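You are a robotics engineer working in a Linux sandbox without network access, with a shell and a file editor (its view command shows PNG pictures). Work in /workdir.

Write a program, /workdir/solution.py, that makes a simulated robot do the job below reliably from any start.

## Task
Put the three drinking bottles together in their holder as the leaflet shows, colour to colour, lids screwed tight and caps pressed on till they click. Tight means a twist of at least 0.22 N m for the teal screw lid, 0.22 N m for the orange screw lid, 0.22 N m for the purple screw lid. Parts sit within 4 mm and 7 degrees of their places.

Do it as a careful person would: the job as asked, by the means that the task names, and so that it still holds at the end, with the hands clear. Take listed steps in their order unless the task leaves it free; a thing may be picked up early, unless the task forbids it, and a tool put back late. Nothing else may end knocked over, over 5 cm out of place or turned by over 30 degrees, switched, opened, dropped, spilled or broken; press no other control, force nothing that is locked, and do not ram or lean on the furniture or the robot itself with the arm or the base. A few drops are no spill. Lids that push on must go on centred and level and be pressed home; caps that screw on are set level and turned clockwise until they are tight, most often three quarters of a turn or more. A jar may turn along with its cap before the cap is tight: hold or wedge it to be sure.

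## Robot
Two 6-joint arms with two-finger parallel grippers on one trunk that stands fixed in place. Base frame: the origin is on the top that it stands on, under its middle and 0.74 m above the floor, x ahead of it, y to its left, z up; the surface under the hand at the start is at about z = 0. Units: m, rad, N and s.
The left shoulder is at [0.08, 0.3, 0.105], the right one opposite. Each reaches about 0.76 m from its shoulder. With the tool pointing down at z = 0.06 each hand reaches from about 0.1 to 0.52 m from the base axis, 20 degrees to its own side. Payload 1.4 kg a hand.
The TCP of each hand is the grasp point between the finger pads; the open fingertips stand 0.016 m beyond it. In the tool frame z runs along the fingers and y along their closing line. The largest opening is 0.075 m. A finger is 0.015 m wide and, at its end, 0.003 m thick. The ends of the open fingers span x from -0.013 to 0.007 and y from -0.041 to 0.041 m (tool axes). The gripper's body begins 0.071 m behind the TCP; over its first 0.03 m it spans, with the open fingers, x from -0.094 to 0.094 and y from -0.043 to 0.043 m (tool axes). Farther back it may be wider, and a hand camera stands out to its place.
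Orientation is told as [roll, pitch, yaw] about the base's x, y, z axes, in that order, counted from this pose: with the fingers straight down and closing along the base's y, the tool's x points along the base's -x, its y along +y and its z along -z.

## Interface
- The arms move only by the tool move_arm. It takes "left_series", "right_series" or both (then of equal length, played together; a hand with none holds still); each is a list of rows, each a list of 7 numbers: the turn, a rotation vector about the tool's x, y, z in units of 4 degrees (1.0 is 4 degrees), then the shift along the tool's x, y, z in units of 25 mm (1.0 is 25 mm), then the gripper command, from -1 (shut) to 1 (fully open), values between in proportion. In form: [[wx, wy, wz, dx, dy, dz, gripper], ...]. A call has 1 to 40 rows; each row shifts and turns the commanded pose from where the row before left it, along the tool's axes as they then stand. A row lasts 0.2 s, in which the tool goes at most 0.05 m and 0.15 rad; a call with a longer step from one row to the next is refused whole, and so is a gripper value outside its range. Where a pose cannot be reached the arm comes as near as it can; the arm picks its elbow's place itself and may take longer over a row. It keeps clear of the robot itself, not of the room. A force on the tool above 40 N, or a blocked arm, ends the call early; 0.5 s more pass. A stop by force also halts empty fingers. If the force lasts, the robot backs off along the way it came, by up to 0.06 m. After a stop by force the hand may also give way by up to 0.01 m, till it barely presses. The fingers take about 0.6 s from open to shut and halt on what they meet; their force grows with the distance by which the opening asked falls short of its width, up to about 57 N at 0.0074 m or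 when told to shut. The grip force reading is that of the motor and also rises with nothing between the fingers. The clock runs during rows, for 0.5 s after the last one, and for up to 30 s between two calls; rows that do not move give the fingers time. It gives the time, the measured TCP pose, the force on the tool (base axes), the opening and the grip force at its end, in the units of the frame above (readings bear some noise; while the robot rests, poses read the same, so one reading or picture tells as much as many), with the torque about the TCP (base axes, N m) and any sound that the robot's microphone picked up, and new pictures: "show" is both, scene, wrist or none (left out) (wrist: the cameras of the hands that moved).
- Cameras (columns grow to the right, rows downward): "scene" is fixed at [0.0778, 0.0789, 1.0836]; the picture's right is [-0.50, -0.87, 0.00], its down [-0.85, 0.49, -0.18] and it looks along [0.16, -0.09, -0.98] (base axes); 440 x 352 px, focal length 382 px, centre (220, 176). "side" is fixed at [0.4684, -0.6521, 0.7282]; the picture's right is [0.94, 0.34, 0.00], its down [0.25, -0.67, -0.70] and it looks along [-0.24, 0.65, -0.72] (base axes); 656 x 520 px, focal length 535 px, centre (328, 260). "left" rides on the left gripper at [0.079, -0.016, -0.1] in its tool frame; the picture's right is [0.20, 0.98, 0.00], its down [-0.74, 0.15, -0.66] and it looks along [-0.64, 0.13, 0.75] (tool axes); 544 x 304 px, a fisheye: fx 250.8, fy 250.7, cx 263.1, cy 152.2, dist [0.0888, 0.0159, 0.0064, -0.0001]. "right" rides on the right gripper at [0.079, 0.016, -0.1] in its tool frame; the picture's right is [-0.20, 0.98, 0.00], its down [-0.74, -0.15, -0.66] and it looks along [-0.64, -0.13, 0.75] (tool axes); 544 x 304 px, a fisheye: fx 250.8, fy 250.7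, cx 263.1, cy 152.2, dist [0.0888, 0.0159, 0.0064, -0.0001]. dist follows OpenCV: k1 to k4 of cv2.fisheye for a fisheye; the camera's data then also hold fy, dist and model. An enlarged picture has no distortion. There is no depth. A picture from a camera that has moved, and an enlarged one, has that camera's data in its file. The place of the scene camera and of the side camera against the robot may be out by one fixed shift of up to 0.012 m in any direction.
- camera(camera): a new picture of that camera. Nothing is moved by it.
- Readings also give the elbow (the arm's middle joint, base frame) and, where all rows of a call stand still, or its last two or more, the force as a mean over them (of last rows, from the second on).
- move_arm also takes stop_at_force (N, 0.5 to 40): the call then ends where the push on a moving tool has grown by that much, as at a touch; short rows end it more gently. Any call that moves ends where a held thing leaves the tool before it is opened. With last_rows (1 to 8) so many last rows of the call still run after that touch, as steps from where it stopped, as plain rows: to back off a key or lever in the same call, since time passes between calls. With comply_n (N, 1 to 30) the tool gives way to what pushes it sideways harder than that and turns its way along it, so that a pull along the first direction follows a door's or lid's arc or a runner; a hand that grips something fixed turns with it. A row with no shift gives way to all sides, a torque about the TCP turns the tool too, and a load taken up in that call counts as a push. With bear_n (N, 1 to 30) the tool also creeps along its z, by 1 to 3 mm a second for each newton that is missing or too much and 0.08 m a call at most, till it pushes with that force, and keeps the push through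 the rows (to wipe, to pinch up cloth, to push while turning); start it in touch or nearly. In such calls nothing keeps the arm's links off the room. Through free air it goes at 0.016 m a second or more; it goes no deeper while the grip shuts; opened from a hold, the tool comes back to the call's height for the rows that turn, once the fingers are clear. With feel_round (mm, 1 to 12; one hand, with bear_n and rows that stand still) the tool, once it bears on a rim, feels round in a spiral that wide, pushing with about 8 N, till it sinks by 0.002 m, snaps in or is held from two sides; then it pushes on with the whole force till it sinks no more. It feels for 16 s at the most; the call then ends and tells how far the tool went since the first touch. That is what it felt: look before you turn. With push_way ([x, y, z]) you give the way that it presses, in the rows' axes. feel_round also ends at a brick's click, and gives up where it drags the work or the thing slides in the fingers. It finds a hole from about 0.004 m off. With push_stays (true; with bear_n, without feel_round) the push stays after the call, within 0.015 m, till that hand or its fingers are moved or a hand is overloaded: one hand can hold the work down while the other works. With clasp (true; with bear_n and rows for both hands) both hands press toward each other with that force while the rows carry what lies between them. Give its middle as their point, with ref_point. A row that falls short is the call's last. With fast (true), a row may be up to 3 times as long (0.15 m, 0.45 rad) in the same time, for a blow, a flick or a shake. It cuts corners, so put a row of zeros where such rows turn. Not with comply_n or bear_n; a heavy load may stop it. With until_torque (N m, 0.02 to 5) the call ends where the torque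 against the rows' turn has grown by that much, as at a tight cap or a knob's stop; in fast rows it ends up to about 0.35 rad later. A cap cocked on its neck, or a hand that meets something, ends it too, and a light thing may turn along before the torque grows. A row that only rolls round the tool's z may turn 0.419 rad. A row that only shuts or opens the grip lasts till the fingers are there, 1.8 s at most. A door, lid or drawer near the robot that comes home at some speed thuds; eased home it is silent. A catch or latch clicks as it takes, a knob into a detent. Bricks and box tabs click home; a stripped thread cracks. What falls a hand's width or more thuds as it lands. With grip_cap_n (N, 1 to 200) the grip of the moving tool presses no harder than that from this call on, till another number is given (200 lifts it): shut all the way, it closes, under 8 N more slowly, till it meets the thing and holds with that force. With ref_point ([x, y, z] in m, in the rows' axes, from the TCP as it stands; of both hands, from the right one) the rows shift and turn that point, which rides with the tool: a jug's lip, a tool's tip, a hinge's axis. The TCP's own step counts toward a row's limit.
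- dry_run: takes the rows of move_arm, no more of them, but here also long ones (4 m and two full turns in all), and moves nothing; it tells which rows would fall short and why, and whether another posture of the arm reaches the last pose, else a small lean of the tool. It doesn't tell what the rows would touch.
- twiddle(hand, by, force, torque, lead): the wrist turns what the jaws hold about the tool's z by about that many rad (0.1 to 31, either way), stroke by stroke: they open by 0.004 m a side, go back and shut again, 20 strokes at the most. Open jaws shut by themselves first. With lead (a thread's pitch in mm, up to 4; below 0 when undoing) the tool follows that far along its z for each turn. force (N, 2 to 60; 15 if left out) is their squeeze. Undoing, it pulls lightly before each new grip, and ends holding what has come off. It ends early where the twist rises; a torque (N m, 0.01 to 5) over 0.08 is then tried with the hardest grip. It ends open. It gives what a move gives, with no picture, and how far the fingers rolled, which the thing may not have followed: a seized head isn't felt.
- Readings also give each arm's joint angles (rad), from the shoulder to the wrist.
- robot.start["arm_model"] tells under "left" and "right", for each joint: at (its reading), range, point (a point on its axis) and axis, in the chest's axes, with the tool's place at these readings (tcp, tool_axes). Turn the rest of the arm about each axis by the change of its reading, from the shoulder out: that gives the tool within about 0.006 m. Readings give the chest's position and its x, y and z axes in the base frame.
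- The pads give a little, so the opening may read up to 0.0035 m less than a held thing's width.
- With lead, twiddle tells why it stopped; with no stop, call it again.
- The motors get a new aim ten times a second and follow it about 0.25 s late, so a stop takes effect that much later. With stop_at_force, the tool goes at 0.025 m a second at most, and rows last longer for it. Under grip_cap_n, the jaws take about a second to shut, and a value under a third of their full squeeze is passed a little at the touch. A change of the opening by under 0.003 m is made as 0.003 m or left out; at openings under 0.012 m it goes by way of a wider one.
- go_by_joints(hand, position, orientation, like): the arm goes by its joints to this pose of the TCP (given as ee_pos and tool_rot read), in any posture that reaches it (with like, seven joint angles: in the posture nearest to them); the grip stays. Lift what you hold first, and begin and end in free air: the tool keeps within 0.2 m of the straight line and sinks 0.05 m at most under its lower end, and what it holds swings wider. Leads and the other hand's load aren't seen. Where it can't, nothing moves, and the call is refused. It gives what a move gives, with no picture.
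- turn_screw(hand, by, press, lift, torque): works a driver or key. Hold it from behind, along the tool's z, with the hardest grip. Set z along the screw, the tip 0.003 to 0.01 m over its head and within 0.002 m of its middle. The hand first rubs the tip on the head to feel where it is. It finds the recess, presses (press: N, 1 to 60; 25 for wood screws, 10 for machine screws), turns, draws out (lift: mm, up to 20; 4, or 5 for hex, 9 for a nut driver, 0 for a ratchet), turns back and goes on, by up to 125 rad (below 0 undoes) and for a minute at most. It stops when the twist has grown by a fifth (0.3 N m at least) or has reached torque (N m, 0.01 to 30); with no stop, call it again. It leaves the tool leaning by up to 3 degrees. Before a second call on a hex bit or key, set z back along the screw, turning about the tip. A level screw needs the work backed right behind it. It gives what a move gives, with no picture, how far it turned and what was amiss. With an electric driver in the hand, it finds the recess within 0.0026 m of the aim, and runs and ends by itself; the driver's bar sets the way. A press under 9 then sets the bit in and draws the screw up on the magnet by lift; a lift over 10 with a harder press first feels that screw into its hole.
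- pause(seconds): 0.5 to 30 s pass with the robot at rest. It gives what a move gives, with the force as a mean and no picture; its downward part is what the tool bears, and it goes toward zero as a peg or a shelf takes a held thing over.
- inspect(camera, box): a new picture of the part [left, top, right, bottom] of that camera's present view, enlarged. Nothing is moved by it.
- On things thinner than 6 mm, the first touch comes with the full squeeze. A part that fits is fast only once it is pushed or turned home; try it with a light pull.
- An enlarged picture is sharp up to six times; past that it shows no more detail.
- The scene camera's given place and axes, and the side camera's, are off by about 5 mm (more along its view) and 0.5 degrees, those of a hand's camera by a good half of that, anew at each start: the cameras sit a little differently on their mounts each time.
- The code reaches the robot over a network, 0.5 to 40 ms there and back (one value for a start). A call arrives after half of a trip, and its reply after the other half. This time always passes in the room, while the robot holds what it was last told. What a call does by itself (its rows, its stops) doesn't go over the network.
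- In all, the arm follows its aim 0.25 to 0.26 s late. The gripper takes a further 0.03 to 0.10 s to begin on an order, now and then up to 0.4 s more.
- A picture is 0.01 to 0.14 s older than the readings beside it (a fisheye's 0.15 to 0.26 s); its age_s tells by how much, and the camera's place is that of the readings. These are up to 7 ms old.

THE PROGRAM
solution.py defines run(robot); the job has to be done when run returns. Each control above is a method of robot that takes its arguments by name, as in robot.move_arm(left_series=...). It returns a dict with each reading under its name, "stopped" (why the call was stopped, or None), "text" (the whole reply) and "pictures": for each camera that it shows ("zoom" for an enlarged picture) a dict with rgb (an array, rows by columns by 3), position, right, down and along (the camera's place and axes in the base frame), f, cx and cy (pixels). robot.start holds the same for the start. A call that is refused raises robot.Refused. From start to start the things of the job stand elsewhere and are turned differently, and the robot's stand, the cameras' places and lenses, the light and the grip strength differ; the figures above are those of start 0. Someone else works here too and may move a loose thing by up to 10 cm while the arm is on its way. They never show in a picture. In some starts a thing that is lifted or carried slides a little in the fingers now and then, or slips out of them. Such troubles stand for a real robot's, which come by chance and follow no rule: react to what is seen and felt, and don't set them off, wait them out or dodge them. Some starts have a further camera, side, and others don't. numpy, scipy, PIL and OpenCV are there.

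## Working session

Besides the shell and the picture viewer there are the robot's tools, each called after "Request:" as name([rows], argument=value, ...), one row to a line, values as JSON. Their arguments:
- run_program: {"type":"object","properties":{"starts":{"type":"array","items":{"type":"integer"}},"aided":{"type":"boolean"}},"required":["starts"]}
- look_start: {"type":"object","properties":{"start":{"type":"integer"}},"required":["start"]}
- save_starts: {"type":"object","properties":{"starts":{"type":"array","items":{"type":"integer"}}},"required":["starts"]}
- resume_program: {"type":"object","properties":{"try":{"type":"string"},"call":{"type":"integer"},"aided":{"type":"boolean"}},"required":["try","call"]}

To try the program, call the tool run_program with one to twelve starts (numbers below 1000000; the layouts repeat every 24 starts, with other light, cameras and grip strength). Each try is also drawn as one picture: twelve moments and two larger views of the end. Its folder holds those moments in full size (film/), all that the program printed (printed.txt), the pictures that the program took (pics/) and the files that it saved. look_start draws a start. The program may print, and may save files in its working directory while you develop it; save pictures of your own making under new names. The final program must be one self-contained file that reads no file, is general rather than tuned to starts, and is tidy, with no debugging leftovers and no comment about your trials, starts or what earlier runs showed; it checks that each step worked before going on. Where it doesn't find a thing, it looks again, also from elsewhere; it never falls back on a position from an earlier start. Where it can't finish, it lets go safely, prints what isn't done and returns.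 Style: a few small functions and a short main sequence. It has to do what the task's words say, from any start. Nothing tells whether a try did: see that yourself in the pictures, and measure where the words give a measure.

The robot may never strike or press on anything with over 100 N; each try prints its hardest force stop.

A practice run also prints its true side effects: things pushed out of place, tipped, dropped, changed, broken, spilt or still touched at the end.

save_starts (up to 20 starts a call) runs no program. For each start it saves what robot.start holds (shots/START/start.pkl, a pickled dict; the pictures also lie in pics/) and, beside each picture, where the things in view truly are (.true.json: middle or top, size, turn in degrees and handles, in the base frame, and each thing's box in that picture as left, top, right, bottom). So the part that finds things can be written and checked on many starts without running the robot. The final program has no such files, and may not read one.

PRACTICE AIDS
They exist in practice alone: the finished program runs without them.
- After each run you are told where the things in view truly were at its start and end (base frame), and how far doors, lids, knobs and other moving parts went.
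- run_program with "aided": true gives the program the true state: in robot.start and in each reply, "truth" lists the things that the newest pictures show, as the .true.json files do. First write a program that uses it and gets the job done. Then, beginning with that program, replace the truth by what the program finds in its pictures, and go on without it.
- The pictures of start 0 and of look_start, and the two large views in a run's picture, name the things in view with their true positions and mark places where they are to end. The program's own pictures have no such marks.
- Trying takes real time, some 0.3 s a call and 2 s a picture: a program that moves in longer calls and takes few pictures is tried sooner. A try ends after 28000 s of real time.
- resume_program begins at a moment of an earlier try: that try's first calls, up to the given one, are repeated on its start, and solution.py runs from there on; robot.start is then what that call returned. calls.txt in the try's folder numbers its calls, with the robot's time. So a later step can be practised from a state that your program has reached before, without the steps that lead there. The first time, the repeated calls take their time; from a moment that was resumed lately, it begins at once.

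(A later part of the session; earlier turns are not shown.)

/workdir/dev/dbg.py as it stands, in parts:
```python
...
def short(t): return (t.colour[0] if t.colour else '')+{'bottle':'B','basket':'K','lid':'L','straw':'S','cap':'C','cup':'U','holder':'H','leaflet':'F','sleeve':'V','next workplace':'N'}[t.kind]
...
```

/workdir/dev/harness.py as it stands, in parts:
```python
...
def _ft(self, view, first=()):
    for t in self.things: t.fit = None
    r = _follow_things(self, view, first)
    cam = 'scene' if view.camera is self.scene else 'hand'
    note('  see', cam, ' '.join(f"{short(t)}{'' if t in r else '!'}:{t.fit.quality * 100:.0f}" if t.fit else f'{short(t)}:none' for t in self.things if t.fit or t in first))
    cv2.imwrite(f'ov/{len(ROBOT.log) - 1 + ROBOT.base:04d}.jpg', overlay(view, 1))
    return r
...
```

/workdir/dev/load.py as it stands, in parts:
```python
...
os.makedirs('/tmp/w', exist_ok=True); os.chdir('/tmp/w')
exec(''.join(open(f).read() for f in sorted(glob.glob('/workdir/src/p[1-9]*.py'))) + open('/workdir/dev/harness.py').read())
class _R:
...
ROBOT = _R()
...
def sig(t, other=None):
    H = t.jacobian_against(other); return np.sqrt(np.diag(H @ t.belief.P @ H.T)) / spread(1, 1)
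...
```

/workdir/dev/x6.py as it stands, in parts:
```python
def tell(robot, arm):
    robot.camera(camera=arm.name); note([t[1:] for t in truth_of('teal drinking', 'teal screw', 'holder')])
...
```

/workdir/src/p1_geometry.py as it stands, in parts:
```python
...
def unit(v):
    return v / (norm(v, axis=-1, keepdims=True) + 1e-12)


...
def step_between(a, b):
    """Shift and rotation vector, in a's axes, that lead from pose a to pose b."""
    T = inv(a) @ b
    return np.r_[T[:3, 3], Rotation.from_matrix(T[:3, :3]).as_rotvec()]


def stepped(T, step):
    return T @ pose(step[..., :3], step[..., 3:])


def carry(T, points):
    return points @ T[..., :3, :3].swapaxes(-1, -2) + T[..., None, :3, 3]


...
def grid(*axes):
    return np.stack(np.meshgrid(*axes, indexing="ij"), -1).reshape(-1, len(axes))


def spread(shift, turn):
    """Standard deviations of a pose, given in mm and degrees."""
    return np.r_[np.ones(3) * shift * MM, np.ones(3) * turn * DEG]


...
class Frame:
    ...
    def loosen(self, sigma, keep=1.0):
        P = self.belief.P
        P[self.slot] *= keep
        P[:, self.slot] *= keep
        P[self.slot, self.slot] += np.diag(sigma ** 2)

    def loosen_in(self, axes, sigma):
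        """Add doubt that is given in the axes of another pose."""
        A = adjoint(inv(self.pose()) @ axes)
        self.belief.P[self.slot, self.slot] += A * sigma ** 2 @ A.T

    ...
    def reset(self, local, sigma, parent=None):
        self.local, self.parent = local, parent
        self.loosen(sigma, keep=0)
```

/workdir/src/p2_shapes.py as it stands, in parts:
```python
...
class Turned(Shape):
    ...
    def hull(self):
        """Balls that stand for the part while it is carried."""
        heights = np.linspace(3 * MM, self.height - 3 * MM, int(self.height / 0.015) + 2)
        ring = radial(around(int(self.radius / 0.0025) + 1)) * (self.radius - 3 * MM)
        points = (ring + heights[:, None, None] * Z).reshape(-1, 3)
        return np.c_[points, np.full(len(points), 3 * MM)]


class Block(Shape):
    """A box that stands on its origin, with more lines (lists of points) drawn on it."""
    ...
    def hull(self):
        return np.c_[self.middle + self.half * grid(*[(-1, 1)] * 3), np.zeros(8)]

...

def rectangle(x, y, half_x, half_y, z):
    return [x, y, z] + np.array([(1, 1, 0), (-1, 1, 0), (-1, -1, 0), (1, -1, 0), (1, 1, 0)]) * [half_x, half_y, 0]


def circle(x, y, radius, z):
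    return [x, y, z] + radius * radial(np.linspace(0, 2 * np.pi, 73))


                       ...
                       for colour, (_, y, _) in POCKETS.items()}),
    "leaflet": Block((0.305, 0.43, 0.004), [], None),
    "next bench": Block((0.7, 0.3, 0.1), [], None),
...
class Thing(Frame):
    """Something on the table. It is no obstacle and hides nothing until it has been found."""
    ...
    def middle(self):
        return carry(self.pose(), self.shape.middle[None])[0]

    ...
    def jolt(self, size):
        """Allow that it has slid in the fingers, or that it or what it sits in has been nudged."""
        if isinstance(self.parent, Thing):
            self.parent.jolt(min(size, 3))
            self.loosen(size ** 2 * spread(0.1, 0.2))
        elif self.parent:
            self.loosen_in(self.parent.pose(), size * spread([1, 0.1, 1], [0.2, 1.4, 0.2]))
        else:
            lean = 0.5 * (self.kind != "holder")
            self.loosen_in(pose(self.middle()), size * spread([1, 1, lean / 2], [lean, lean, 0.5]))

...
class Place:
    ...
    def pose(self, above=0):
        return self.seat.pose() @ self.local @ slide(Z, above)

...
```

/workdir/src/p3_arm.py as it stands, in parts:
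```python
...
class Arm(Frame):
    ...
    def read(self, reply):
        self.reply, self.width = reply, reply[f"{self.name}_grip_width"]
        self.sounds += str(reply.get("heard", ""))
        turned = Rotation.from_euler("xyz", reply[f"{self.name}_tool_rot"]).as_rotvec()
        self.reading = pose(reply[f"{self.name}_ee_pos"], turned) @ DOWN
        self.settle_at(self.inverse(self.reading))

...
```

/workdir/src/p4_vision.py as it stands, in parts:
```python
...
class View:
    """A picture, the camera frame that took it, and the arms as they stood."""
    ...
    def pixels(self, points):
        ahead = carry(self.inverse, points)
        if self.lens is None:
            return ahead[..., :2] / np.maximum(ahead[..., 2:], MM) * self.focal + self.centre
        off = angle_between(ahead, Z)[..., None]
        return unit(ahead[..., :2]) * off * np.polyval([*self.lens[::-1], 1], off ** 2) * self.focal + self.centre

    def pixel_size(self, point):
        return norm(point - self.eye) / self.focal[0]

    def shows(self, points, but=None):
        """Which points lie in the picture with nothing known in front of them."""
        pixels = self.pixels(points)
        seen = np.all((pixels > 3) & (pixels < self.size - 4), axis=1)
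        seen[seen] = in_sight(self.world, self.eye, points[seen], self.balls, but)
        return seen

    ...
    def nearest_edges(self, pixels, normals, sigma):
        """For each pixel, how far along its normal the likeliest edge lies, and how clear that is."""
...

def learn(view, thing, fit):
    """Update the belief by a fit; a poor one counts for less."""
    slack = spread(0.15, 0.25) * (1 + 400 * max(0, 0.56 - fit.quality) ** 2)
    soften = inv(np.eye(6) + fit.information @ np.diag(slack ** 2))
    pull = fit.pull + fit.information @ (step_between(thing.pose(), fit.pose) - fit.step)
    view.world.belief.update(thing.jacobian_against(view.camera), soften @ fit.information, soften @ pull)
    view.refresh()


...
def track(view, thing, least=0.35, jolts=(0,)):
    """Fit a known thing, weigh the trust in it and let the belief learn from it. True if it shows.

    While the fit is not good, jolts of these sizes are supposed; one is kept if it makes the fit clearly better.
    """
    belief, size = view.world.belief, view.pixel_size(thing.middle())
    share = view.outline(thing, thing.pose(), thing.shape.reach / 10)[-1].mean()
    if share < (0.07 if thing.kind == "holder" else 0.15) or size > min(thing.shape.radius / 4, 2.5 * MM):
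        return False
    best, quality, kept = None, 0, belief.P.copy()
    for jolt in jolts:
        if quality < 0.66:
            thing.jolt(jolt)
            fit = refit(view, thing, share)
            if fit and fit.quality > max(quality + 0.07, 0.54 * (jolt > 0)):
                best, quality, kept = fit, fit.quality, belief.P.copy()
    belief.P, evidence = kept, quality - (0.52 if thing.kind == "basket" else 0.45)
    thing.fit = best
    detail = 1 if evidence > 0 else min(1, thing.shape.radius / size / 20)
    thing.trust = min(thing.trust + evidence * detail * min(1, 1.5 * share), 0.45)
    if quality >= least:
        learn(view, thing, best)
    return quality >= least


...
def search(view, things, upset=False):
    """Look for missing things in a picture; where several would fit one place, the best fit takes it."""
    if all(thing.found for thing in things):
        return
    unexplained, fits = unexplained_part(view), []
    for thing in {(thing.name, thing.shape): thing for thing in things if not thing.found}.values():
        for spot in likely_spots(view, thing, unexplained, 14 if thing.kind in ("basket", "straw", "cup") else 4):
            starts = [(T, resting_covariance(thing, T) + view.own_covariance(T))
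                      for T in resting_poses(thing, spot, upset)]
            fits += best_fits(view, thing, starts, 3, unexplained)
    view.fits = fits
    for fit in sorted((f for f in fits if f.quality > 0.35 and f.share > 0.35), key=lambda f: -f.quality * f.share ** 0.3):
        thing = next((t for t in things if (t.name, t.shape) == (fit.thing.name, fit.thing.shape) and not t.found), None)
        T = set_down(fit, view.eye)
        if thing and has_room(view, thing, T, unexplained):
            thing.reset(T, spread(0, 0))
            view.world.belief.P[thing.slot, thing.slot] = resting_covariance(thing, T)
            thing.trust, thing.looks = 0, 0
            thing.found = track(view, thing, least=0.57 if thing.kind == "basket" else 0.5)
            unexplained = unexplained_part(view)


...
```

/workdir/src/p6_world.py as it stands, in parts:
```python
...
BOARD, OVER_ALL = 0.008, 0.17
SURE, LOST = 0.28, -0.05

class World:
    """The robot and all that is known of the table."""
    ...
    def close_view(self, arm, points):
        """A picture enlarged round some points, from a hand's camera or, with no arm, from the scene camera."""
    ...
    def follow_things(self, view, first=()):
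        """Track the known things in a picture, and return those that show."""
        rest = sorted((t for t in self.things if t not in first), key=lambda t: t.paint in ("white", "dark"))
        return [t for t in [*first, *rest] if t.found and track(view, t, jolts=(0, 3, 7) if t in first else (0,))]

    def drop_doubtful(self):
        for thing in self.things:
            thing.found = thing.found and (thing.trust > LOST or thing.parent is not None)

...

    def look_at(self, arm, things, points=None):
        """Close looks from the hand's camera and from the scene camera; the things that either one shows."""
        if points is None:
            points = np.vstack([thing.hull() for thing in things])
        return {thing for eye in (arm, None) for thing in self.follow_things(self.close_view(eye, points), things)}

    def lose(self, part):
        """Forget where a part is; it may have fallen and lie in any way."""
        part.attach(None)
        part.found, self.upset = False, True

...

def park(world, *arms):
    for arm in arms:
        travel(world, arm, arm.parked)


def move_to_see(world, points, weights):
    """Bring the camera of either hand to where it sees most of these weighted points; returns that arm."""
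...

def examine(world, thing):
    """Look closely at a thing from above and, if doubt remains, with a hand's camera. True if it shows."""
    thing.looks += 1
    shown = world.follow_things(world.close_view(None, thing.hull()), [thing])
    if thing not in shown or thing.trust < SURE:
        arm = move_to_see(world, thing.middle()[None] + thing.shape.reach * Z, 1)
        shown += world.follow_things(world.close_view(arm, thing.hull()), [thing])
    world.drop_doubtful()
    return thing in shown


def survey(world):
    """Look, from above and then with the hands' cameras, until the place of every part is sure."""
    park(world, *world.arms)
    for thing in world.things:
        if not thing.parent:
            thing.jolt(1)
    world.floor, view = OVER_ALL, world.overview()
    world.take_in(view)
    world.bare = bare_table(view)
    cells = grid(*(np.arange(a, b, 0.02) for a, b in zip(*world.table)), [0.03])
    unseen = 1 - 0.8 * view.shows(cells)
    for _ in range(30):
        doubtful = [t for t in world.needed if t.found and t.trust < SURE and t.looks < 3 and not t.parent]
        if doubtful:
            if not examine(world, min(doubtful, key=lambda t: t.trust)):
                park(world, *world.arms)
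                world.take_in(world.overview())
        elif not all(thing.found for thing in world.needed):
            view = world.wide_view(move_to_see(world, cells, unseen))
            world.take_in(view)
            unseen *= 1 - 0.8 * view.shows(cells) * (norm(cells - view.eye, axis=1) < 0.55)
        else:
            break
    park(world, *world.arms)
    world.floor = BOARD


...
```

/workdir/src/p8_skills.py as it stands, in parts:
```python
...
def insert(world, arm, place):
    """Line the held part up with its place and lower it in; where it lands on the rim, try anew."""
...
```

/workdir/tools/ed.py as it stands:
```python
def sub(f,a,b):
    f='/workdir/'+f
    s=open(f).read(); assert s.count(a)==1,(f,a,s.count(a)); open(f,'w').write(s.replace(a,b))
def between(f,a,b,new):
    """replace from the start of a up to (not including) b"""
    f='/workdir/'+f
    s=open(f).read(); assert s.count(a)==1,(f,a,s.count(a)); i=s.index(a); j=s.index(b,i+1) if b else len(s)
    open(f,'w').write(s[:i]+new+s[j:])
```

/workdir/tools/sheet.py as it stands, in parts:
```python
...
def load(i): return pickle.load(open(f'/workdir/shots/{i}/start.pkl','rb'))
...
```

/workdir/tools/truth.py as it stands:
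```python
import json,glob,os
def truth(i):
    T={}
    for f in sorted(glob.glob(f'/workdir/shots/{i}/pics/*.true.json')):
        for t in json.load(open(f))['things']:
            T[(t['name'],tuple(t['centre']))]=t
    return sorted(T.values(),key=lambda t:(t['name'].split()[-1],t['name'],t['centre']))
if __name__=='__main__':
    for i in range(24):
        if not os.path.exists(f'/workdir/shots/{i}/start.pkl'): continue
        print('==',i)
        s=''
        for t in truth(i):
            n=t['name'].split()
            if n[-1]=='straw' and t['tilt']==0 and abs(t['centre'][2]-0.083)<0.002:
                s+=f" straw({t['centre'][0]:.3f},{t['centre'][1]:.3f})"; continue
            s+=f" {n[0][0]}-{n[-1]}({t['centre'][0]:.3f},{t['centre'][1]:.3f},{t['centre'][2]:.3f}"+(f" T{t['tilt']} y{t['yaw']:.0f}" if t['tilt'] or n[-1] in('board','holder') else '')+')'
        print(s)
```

View /workdir/view/m.png

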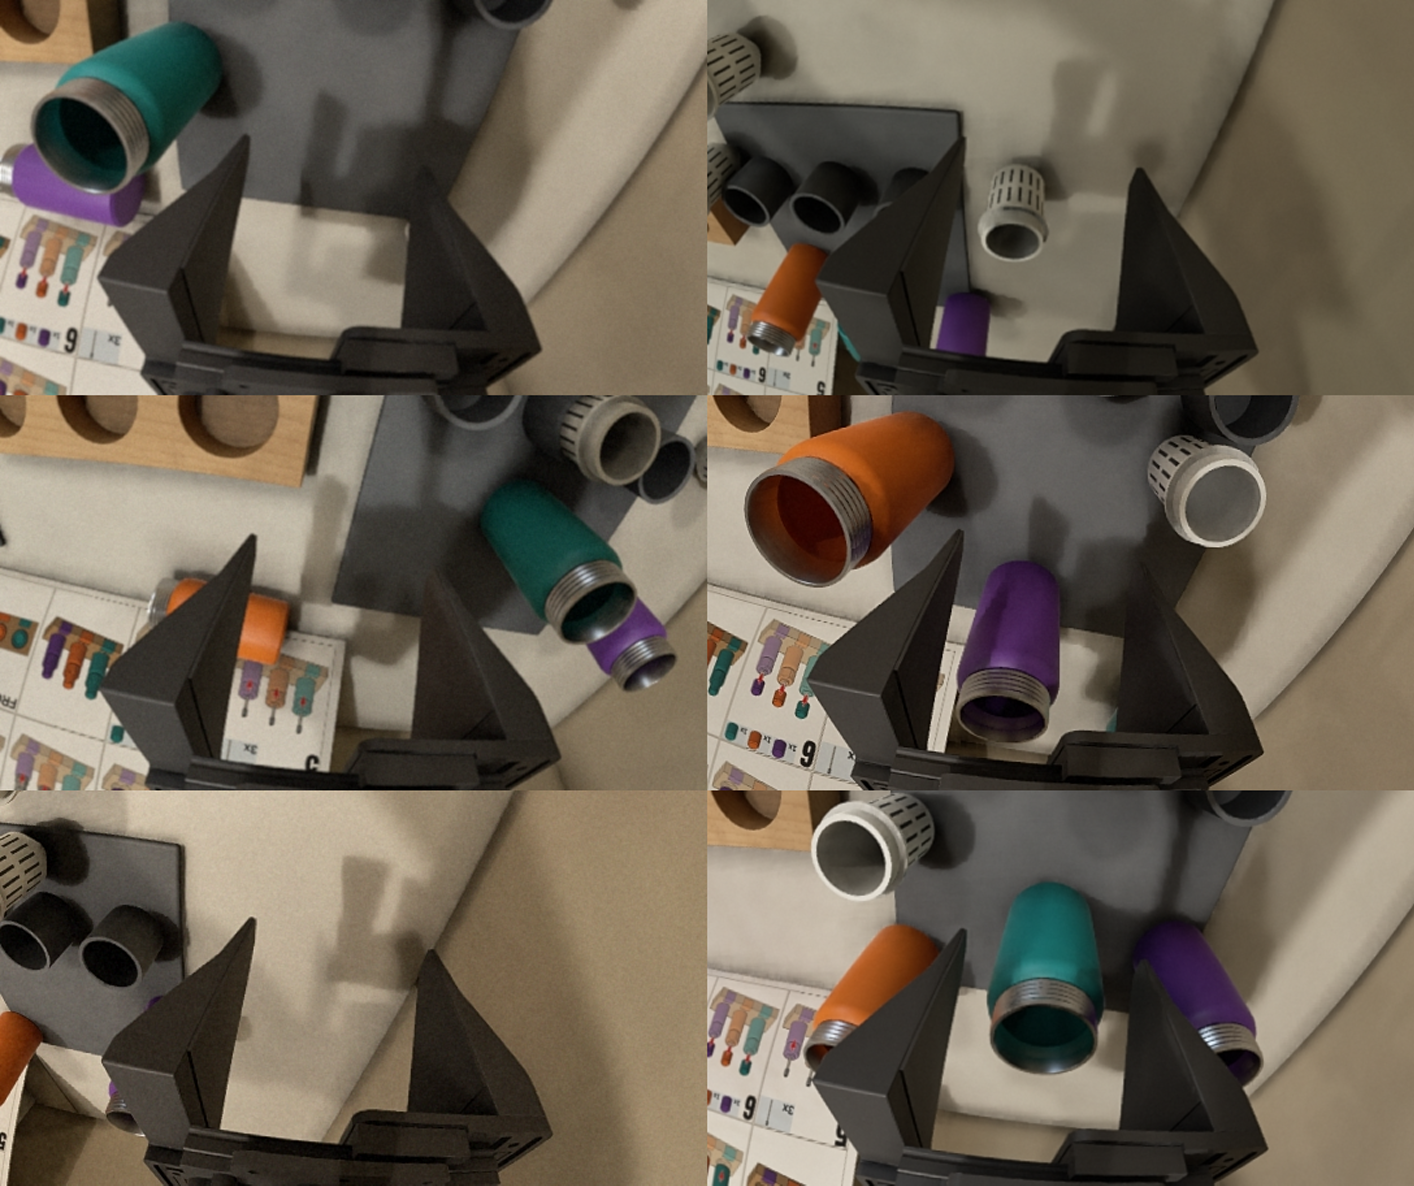

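```bash
cd /workdir; python - <<'E'
import cv2,numpy as np,glob
ims=[]
for h in ('left','right'):
    im=cv2.imread(glob.glob(f'shots/4/pics/*{h}.png')[0]); im=(255*(im/255.)**.6).astype(np.uint8)
    im=cv2.resize(im[80:304,60:480],None,fx=3,fy=3,interpolation=cv2.INTER_CUBIC)
    for x in range(60,480,20): cv2.putText(im,str(x),((x-60)*3,10),0,.35,(0,0,255),1); cv2.line(im,((x-60)*3,12),((x-60)*3,20),(0,0,255))
    for y in range(100,304,20): cv2.putText(im,str(y),(0,(y-80)*3),0,.35,(0,0,255),1); cv2.line(im,(22,(y-80)*3),(30,(y-80)*3),(0,0,255))
    ims.append(im)
cv2.imwrite('view/m.png',np.vstack(ims))
E
```

```text
(no output)
```

View /workdir/view/m.png

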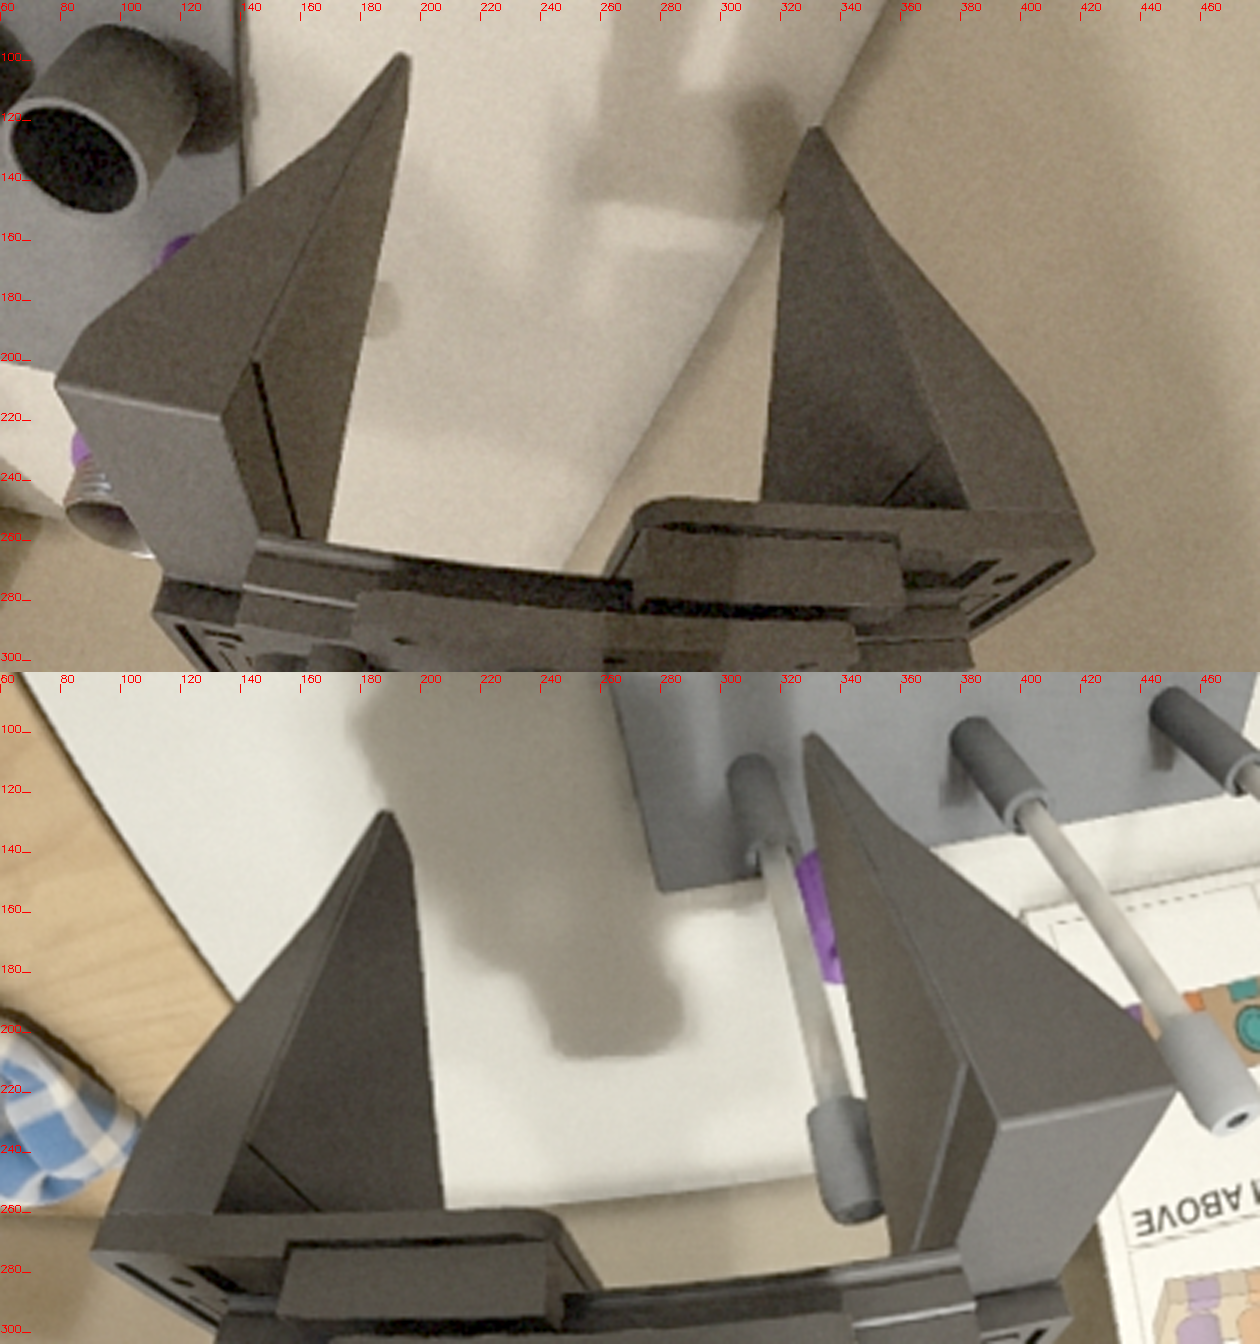

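```bash
cd /workdir; cat > dev/cal3.py <<'E'
exec(open('/workdir/dev/load.py').read())
from scipy.optimize import least_squares
class R: pass
views=[]
for s in [int(x) for x in os.listdir('/workdir/shots')]:
    r=R(); r.start=pickle.load(open(f'/workdir/shots/{s}/start.pkl','rb')); ROBOT.start=r.start
    w=World(r)
    for a in w.arms:
        v=View(w,r.start['pictures'][a.name],a.camera,pose()); v.arm=a; v.s=s; v.d=np.zeros(6); views.append(v)
def proj(v,P,d):
    v.inverse=inv(stepped(v.arm.mount,d)); return v.pixels(P)
def both(c,v): 
    c=c+[0,v.arm.width/2,0]; return c,c*[1,-1,1]
L=[v for v in views if v.s==4 and v.arm.name=='left'][0]
px=lambda a:(np.array(a,float)+.5)/3-.5+[60,80]
near=px([(398,55),(328,137),(88,327),(55,383)]); far=px([(822,128),(885,225),(1035,410),(1082,510)])
def f(x):
    a,b=both(x.reshape(-1,3),L); return np.r_[(proj(L,a,L.d)-far).ravel(),(proj(L,b,L.d)-near).ravel()]
r=least_squares(f,np.tile([0,.005,-.01],4)); outer=r.x.reshape(-1,3); print(outer/MM,r.fun.round(1))
def f(x):
    c=np.c_[x[::2],[0,0],x[1::2]]; a,b=both(c,L); return (proj(L,a,L.d)-px([(783,205),(762,490)])).ravel()
r=least_squares(f,[-.01,0,-.05,-.03]); inner=np.c_[r.x[::2],[0,0],r.x[1::2]]; print(inner/MM)
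C0=np.vstack([inner,outer]); C=C0.copy(); segs=[(0,1),(2,3),(3,4),(4,5)]; N=[14,6,12,3]
def pts(C,v):
    P=[];D=[]
    for c in both(C,v):
        for (i,j),n in zip(segs,N):
            t=((np.arange(n)+.5)/n)[:,None]; P.append(c[i]+t*(c[j]-c[i])); D.append(np.tile(unit(c[j]-c[i]),(n,1)))
    return np.vstack(P),np.vstack(D)
S=spread(2.5,.3)
def measure(v,sigma):
    P,D=pts(C,v); u=proj(v,P,v.d); n=unit(proj(v,P+D*1e-4,v.d)-u)[:,::-1]*[1,-1]
    g,c=v.nearest_edges(u,n,sigma); v.t,v.n,v.c=u+n*g[:,None],n,c
def res(v,C,d): return ((proj(v,pts(C,v)[0],d)-v.t)*v.n).sum(1)*np.sqrt(v.c)
for v in views:
    best=None
    for dx,dy in grid(*[np.arange(-6,7,3)*MM]*2):
        v.d=np.r_[dx,dy,0,0,0,0]
        for sg in (4,2.5,1.5,1):
            measure(v,sg); v.d=least_squares(lambda d:np.r_[res(v,C,d)/sg,d/S],v.d,loss='soft_l1',x_scale=S,max_nfev=4).x
        q=np.mean(v.c*np.exp(-.5*res(v,C,v.d)**2/(v.c+1e-6)))
        if best is None or q>best[0]: best=q,v.d
    v.q,v.d=best
for it in range(4):
    for v in views: measure(v,1.2)
    def F(x):
        c=x[:18].reshape(6,3); ds=x[18:].reshape(-1,6)
        return np.concatenate([res(v,c,d)/.6 for v,d in zip(views,ds)]+[(ds/S).ravel(),(c-C0).ravel()/.006,c[:2,1]/.0003])
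    sp=np.zeros((len(views)*76+20,18+6*len(views)),bool); sp[:,:18]=1
    for k in range(len(views)): sp[70*k:70*k+70,18+6*k:24+6*k]=1; sp[70*len(views)+6*k:70*len(views)+6*k+6,18+6*k:24+6*k]=1
    r=least_squares(F,np.r_[C.ravel(),np.ravel([v.d for v in views])],loss='soft_l1',jac_sparsity=sp,x_scale=1e-3,max_nfev=25)
    C=r.x[:18].reshape(6,3)
    for v,d in zip(views,r.x[18:].reshape(-1,6)): v.d=d; v.q=np.mean(v.c*np.exp(-.5*res(v,C,v.d)**2/(v.c+1e-6)))
    print((C/MM).round(1).tolist(),np.mean([v.q for v in views]))
D=np.array([v.d/spread(1,1) for v in views]); print('mean',D.mean(0),'std',D.std(0)); print(np.sort([v.q for v in views]).round(2))
for h in ('left','right'): print(h,D[[v.arm.name==h for v in views]].mean(0))
E
export OMP_NUM_THREADS=1 OPENBLAS_NUM_THREADS=1; time python dev/cal3.py
```

```text
[[  3.7791   5.4749  25.7021]
 [  4.9667  10.1818  -4.5456]
 [-10.9616  40.2689 -34.4803]
 [  1.4994  30.8157 -56.0463]] [-0.   0.2 -0.   0.3 -0.4  6.6  0.  -2.6  0.  -0.2  0.  -0.2  1.1 -5.5 -0.5  2.1]
[[-10.034    0.      16.0417]
 [-42.1427   0.     -30.8294]]
[[-27.8, -0.1, -20.3], [-75.4, -1.2, -104.0], [3.7, 3.7, 22.6], [4.0, 9.5, -9.8], [2.2, 28.6, -50.9], [-38.4, 60.0, 2.6]] 0.7791544874253751
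[[-19.9, 0.8, -2.7], [-39.9, -1.0, -54.3], [6.3, 1.3, 21.9], [6.6, 7.5, -12.1], [4.9, 26.1, -52.7], [33.1, 5.7, -88.8]] 0.5805684693566134
[[-6.7, 0.0, 21.8], [-24.3, 0.1, -22.9], [9.5, -1.5, 22.2], [10.0, 5.2, -16.4], [9.0, 22.9, -56.4], [29.7, 7.5, -81.5]] 0.679352679661199
[[-7.3, -0.2, 9.0], [-35.9, 0.3, -33.9], [6.6, 0.8, 23.7], [7.3, 6.9, -12.9], [6.0, 25.6, -54.8], [3.2, 28.0, -50.8]] 0.675998498577152
mean [ 0.4368  0.0243  0.2558  0.0659  0.0146 -0.0064] std [1.8789 1.7033 3.1052 0.3892 0.1125 0.3393]
[0.39 0.48 0.52 0.59 0.61 0.62 0.63 0.63 0.64 0.64 0.64 0.65 0.65 0.66 0.66 0.66 0.66 0.67 0.67 0.67 0.68 0.69 0.69 0.69 0.69 0.69 0.7  0.71 0.71 0.71 0.71 0.72 0.72 0.72 0.73 0.73 0.73 0.73 0.74
 0.74 0.74 0.74 0.74 0.76 0.76 0.77]
left [ 0.3659  0.2304 -0.5812  0.0528  0.0122 -0.0397]
right [ 0.5076 -0.1817  1.0928  0.0791  0.0171  0.027 ]
real	0m56.083s
user	0m55.741s
sys	0m0.150s
```

```bash
cd /workdir; python - <<'E'
import sys; sys.path.insert(0,'tools')
from ed import *
sub('dev/cal3.py',"C0=np.vstack([inner,outer]); C=C0.copy(); segs=[(0,1),(2,3),(3,4),(4,5)]; N=[14,6,12,3]",
 "C0=np.array([(-12,0,5),(-34,0,-30),(6,3,14),(6.5,6.5,-8),(6.5,9,-15),(6,23,-48)])*MM; C=C0.copy(); segs=[(0,1),(2,3),(4,5)]; N=[14,8,13]")
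sub('dev/cal3.py',"c[:2,1]/.0003]","c[:2,1]/.0001,(c-C0)[:,2]/.00002]")
sub('dev/cal3.py',"*76+20","*76+26")
sub('dev/cal3.py',"for it in range(4):","for it in range(6):")
sub('dev/cal3.py',"for v in views: measure(v,1.2)","for v in views: measure(v,(3,2.5,2,1.5,1.2,1)[it])")
sub('dev/cal3.py',"max_nfev=25","max_nfev=60")
open('dev/cal3.py','a').write('''
ims=[]
for v in sorted(views,key=lambda v:v.q)[:3]+[v for v in views if v.s==4]+[views[7]]:
    im=cv2.resize((255*(v.rgb[:,:,::-1]/255.)**.6).astype(np.uint8),None,fx=2,fy=2,interpolation=cv2.INTER_CUBIC)
    for p in proj(v,pts(C,v)[0],v.d): cv2.circle(im,tuple(((p+.5)*32-8).astype(int)),16,(0,0,255),-1,cv2.LINE_AA,4)
    ims.append(im[160:,140:920])
cv2.imwrite('/workdir/view/m.png',np.vstack([np.hstack(ims[i:i+2]) for i in (0,2,4)]))
''')
E
export OMP_NUM_THREADS=1 OPENBLAS_NUM_THREADS=1; time python dev/cal3.py
```

```text
[[  3.7791   5.4749  25.7021]
 [  4.9667  10.1818  -4.5456]
 [-10.9616  40.2689 -34.4803]
 [  1.4994  30.8157 -56.0463]] [-0.   0.2 -0.   0.3 -0.4  6.6  0.  -2.6  0.  -0.2  0.  -0.2  1.1 -5.5 -0.5  2.1]
[[-10.034    0.      16.0417]
 [-42.1427   0.     -30.8294]]
[[-8.8, -1.2, 5.0], [-38.1, 0.3, -30.0], [8.1, 1.4, 14.0], [8.3, 5.2, -8.0], [8.5, 6.3, -15.0], [8.7, 19.9, -48.0]] 0.9253619185616728
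[[-7.7, -1.4, 5.0], [-38.6, 0.4, -30.0], [8.4, 1.0, 14.0], [8.6, 4.9, -8.0], [8.8, 6.0, -15.0], [8.9, 19.6, -48.0]] 0.9206932366343604
[[-7.8, -1.3, 5.0], [-38.5, 0.4, -30.0], [8.3, 1.0, 14.0], [8.6, 5.0, -8.0], [8.8, 6.0, -15.0], [8.9, 19.6, -48.0]] 0.9161832137063367
[[-7.8, -1.3, 5.0], [-38.6, 0.4, -30.0], [8.4, 0.9, 14.0], [8.6, 5.0, -8.0], [8.8, 6.0, -15.0], [8.9, 19.6, -48.0]] 0.9184806446819982
[[-7.8, -1.3, 5.0], [-38.6, 0.4, -30.0], [8.4, 0.9, 14.0], [8.6, 5.0, -8.0], [8.8, 6.0, -15.0], [8.9, 19.6, -48.0]] 0.9197145575772139
[[-7.8, -1.3, 5.0], [-38.6, 0.4, -30.0], [8.4, 0.9, 14.0], [8.6, 5.0, -8.0], [8.8, 6.0, -15.0], [8.9, 19.6, -48.0]] 0.9187876423287425
mean [ 0.3034  0.0602  0.2562  0.0044  0.0339 -0.0351] std [1.8928 1.5123 2.7677 0.1265 0.1002 0.1849]
[0.82 0.84 0.86 0.87 0.87 0.87 0.87 0.88 0.88 0.88 0.88 0.89 0.9  0.9  0.91 0.91 0.91 0.92 0.92 0.92 0.92 0.92 0.92 0.92 0.93 0.93 0.93 0.93 0.94 0.94 0.94 0.94 0.94 0.94 0.95 0.95 0.95 0.95 0.96
 0.96 0.96 0.96 0.96 0.97 0.98 0.98]
left [ 0.5414  0.4545 -0.751   0.0371  0.0292 -0.0888]
right [ 0.0654 -0.3341  1.2634 -0.0282  0.0385  0.0186]
real	1m27.944s
user	1m27.740s
sys	0m0.166s
```

View /workdir/view/m.png

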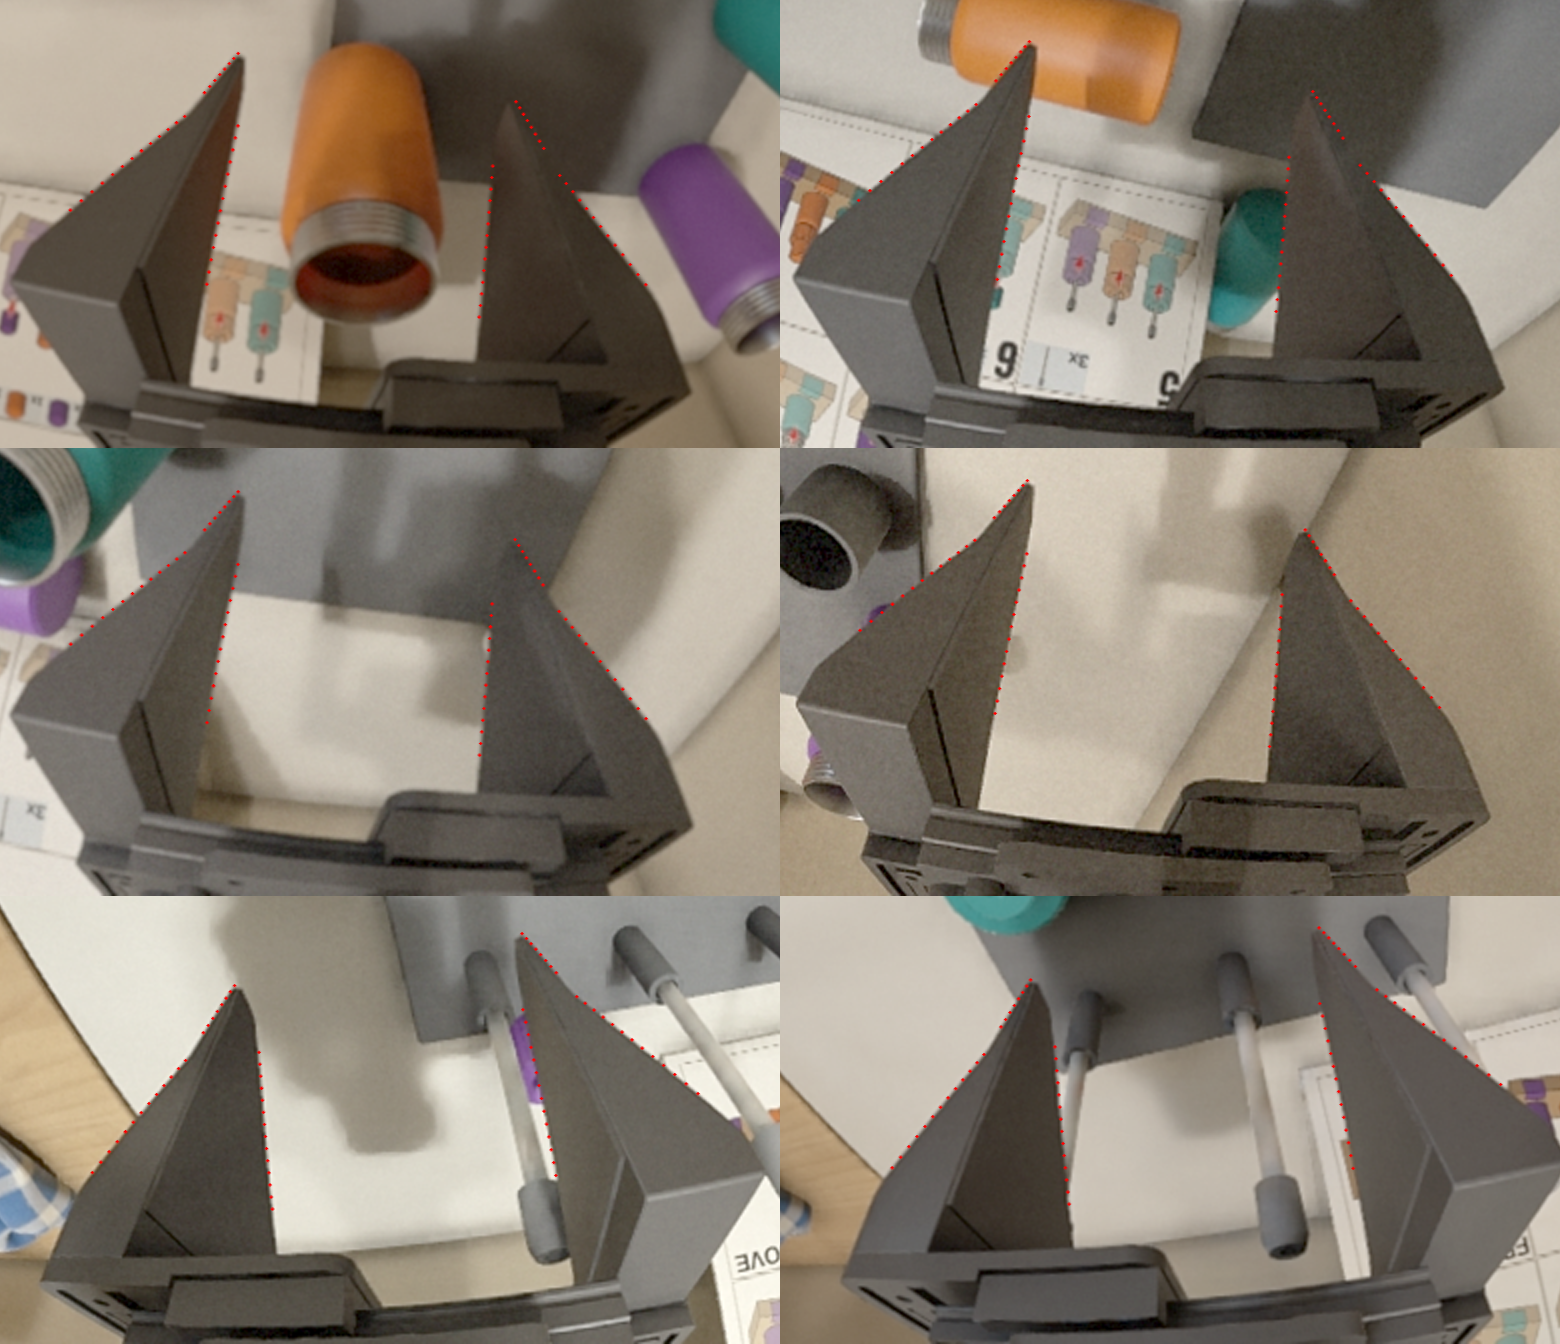

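```bash
cd /workdir; cp -r src src_025; PYTHONPATH=tools python - <<'E'
from ed import *
f='src/p2_shapes.py'
sub(f,'''def rectangle(x, y, half_x, half_y, z):''','''class Fingers(Block):
    """The outline of the open fingers: lines on one of them, in mm and the tool's axes, and their mirror images."""

    def __init__(self, *lines):
        self.lines = [np.array(line) * [1, side, 1] * MM for line in lines for side in (1, -1)]
        self.half, self.middle, self.reach, self.radius, self.marks = np.zeros(3), np.zeros(3), 0.06, 0.04, {}


def rectangle(x, y, half_x, half_y, z):''')
sub(f,'''    "leaflet": Block(''','''    "fingers": Fingers([(-7.8, 36.2, 5), (-38.6, 37.9, -30)], [(8.4, 38.4, 14), (8.6, 42.5, -8)],
                       [(8.8, 43.5, -15), (8.9, 57.1, -48)]),
    "leaflet": Block(''')
sub(f,'''            self.loosen(size ** 2 * spread(0.1, 0.2))''','''            self.loosen(size * spread(0.1, 0.2))''')
sub(f,'''            lean = 0.5 * (self.kind != "holder")
            self.loosen_in(pose(self.middle()), size * spread([1, 1, lean / 2], [lean, lean, 0.5]))''',
'''            lean = 0.2 * size * (self.kind != "holder")
            self.loosen_in(pose(self.middle()), size * spread([1, 1, lean / 2], [lean, lean, 0.5]))''')

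f='src/p4_vision.py'
between(f,'def learn(view, thing, fit):','    pull = fit.pull','''def learn(view, thing, fit):
    """Update the belief by a fit; a poor one counts for less, and so does a distance told from few pixels."""
    slack = spread(0.15, 0.25) * (1 + 400 * max(0, 0.56 - fit.quality) ** 2)
    sight = carry(inv(fit.pose), view.eye[None])[0] - thing.shape.middle
    depth = np.r_[sight, 0, 0, 0] * view.pixel_size(thing.middle()) / thing.shape.reach
    soften = inv(np.eye(6) + fit.information @ (np.diag(slack ** 2) + np.outer(depth, depth)))
''')
sub(f,'''    """Fit a known thing, weigh the trust in it and let the belief learn from it. True if it shows.

    While''','''    """Fit a known thing, weigh the trust in it and let the belief learn from it.

    Returns the fit's quality: 0 if the thing is not where it should be, None if too little of it is in sight to tell.
    While''')
sub(f,'''2.5 * MM):
        return False''','''2.5 * MM):
        return None''')
sub(f,'''    if quality >= least:
        learn(view, thing, best)
    return quality >= least
''','''    if quality < least:
        return 0 if share > 0.4 else None
    learn(view, thing, best)
    return quality
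''')
sub(f,'''thing.found = track(view, thing, least=0.57 if thing.kind == "basket" else 0.5)''','''thing.found = bool(track(view, thing, least=0.57 if thing.kind == "basket" else 0.5))''')

f='src/p6_world.py'
between(f,'''        """Track the known things in a picture, and return''','    def drop_doubtful','''        """Track the known things in a picture, and return how well each of them shows."""
        rest = sorted((t for t in self.things if t not in first), key=lambda t: t.paint in ("white", "dark"))
        return {t: track(view, t, jolts=(0, 3, 7) if t in first else (0,)) for t in [*first, *rest] if t.found}

''')
between(f,'    def look_at(self','    def lose(','''    def look_closely(self, arm, thing):
        """How well a thing shows in a close view from a hand's camera or, with no arm, from the scene camera."""
        return self.follow_things(self.close_view(arm, thing.hull()), [thing]).get(thing)

    def look_at(self, arm, things, points):
        """Close looks from the hand's camera and from the scene camera; the better quality for each thing."""
        best = dict.fromkeys(things, 0)
        for eye in (arm, None):
            shown = self.follow_things(self.close_view(eye, points), [t for t in things if best[t] < CLEAR])
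            best = {t: max(best[t], shown.get(t) or 0) for t in things}
        return best

''')
sub(f,'SURE, LOST = 0.28, -0.05','SURE, LOST, CLEAR = 0.28, -0.05, 0.5')
sub(f,'''def park(world, *arms):''','''def locate_cameras(world):
    """Find where each hand's camera sits on its mount, by the outline of the open fingers."""
    fingers = Thing(world.belief, "fingers")
    for arm in world.arms:
        fingers.reset(pose(), spread(0.2, 0.1), arm.tool)
        view = View(world, world.robot.start["pictures"][arm.name], arm.camera, pose())
        view.balls = POSTS
        track(view, fingers, least=CLEAR)


def park(world, *arms):''')
between(f,'''    shown = world.follow_things(world.close_view(None, thing.hull()), [thing])''','def survey','''    shown = world.look_closely(None, thing)
    if not shown or thing.trust < SURE:
        shown = world.look_closely(move_to_facing(world, thing), thing) or shown
    world.drop_doubtful()
    return bool(shown)


''')
sub(f,'''def examine(world, thing):''','''def move_to_facing(world, thing):
    return move_to_see(world, thing.middle()[None] + thing.shape.reach * Z, 1)


def examine(world, thing):''')
sub('dev/harness.py',"""{'' if t in r else '!'}""","""{'' if r.get(t) else '!'}""")
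sub('dev/harness.py',"""else f'{short(t)}:none' for""","""else f'{short(t)}:{"hid" if r.get(t) is None else "none"}' for""")
E
sed -i 's/move_to_facing/move_to_face/g' src/p6_world.py
cat > dev/t_cam.py <<'E'
exec(open('/workdir/dev/load.py').read())
class R: pass
_t=track
def track(*a,**k):
    q=_t(*a,**k); print(f'{q:.2f}',end=' '); return q
for s in sorted(int(x) for x in os.listdir('/workdir/shots')):
    r=R(); r.start=pickle.load(open(f'/workdir/shots/{s}/start.pkl','rb')); ROBOT.start=r.start
    w=World(r); t=time.time(); locate_cameras(w)
    print(s,*[(step_between(a.mount,a.camera.local)/spread(1,1)).round(1) for a in w.arms],sig(w.arms[0].camera,w.arms[0].tool).round(2),round(time.time()-t,2))
E
export OMP_NUM_THREADS=1 OPENBLAS_NUM_THREADS=1; python dev/t_cam.py
```

```text
0.74 0.81 0 [ 2.4  1.  -1.5 -0.   0.1  0. ] [ 1.1 -0.6 -1.   0.1  0.  -0. ] [0.72 0.58 1.13 0.23 0.27 0.23] 0.12
0.75 0.80 1 [-1.4  0.7 -1.6  0.  -0.  -0.2] [-4.4  2.   2.7 -0.  -0.2 -0. ] [0.72 0.58 1.13 0.23 0.26 0.23] 0.12
0.76 0.79 2 [-0.6 -1.6  1.6  0.1  0.   0. ] [ 0.8  0.3  0.9 -0.1  0.  -0. ] [0.72 0.57 1.1  0.23 0.26 0.23] 0.12
0.76 0.81 3 [ 0.1  0.1  0.4 -0.1  0.1 -0.1] [-2.8 -0.   1.2 -0.1 -0.1  0.1] [0.72 0.58 1.11 0.23 0.26 0.23] 0.12
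0.82 0.84 4 [ 1.1  3.7 -0.2 -0.1  0.1 -0.1] [1.8 0.7 3.6 0.1 0.1 0.1] [0.73 0.58 1.12 0.23 0.27 0.22] 0.12
0.81 0.81 5 [-2.5 -0.3  0.8  0.1 -0.   0.1] [-2.6  2.4  4.3 -0.1 -0.1  0.2] [0.72 0.58 1.11 0.23 0.26 0.22] 0.12
0.83 0.79 6 [-0.5  0.5 -1.7  0.   0.  -0.2] [ 2.4 -0.7  0.3 -0.   0.2  0.1] [0.71 0.58 1.12 0.23 0.26 0.22] 0.12
0.76 0.81 7 [-2.1  0.5 -1.3  0.1 -0.1 -0.1] [ 1.4 -2.   1.6  0.1  0.  -0. ] [0.72 0.58 1.12 0.23 0.27 0.23] 0.12
0.78 0.79 8 [0.8 1.  0.2 0.  0.1 0. ] [ 1.2 -1.2 -1.3 -0.1 -0.  -0.1] [0.72 0.58 1.11 0.23 0.27 0.23] 0.12
0.75 0.84 9 [ 0.4 -2.1 -0.4  0.1  0.  -0.1] [-0.8  0.9 -2.4  0.  -0.   0.2] [0.72 0.58 1.12 0.23 0.26 0.23] 0.12
0.73 0.82 10 [-0.5  0.8  1.2  0.   0.  -0.1] [-1.9 -2.5  3.5 -0.  -0.   0. ] [0.72 0.58 1.1  0.23 0.27 0.23] 0.12
0.82 0.80 11 [ 1.2 -2.1  1.6  0.2  0.  -0.1] [-1.3 -1.6 -4.5  0.1 -0.   0.1] [0.71 0.57 1.1  0.23 0.26 0.22] 0.12
0.77 0.77 12 [-1.2  3.  -2.1 -0.  -0.   0.1] [-1.6 -1.4 -0.5  0.  -0.1 -0.2] [0.72 0.59 1.14 0.23 0.27 0.22] 0.12
0.81 0.84 13 [ 4.  -0.8  1.1 -0.   0.1  0. ] [ 1.9  0.7  0.6 -0.   0.1  0.1] [0.72 0.58 1.11 0.23 0.26 0.22] 0.12
0.79 0.82 14 [ 2.4  1.2 -0.8  0.1  0.1 -0.1] [ 0.4  0.2  0.2 -0.2  0.   0.1] [0.72 0.58 1.13 0.23 0.26 0.23] 0.11
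0.83 0.83 15 [ 3.5  3.  -3.3 -0.   0.1  0. ] [-2.6  1.6  1.5 -0.  -0.1 -0. ] [0.72 0.59 1.15 0.23 0.26 0.22] 0.11
0.78 0.81 16 [-0.4 -1.  -1.2  0.1 -0.  -0.2] [ 2.5 -1.3 -0.4  0.1  0.2  0.2] [0.72 0.58 1.13 0.23 0.26 0.23] 0.12
0.80 0.81 17 [ 1.4  0.9 -2.2 -0.   0.  -0.2] [ 1.7 -2.7 -2.2  0.1  0.  -0. ] [0.72 0.59 1.14 0.23 0.26 0.23] 0.12
0.76 0.80 18 [-0.6  1.2 -0.9 -0.1 -0.  -0. ] [ 1.8  0.9  7.8 -0.   0.1  0. ] [0.72 0.58 1.12 0.23 0.27 0.23] 0.12
0.82 0.79 19 [ 1.7 -0.8 -0.3 -0.   0.1 -0.1] [ 1.3 -1.2  0.7  0.1  0.1  0.2] [0.71 0.58 1.12 0.23 0.26 0.22] 0.11
0.72 0.83 20 [ 2.5 -1.6 -1.2  0.1  0.1 -0.1] [ 0.7 -0.2  5.3  0.1  0.1 -0. ] [0.72 0.58 1.12 0.24 0.26 0.23] 0.11
0.78 0.82 21 [ 1.8  0.3 -2.6 -0.  -0.  -0. ] [ 1.7  0.6  0.8  0.   0.1 -0.1] [0.72 0.59 1.15 0.23 0.26 0.23] 0.12
0.75 0.82 23 [-1.5  1.2  0.   0.  -0.1 -0.2] [ 0.6 -0.9  0.4  0.1  0.  -0.1] [0.73 0.58 1.12 0.23 0.27 0.23] 0.11
```

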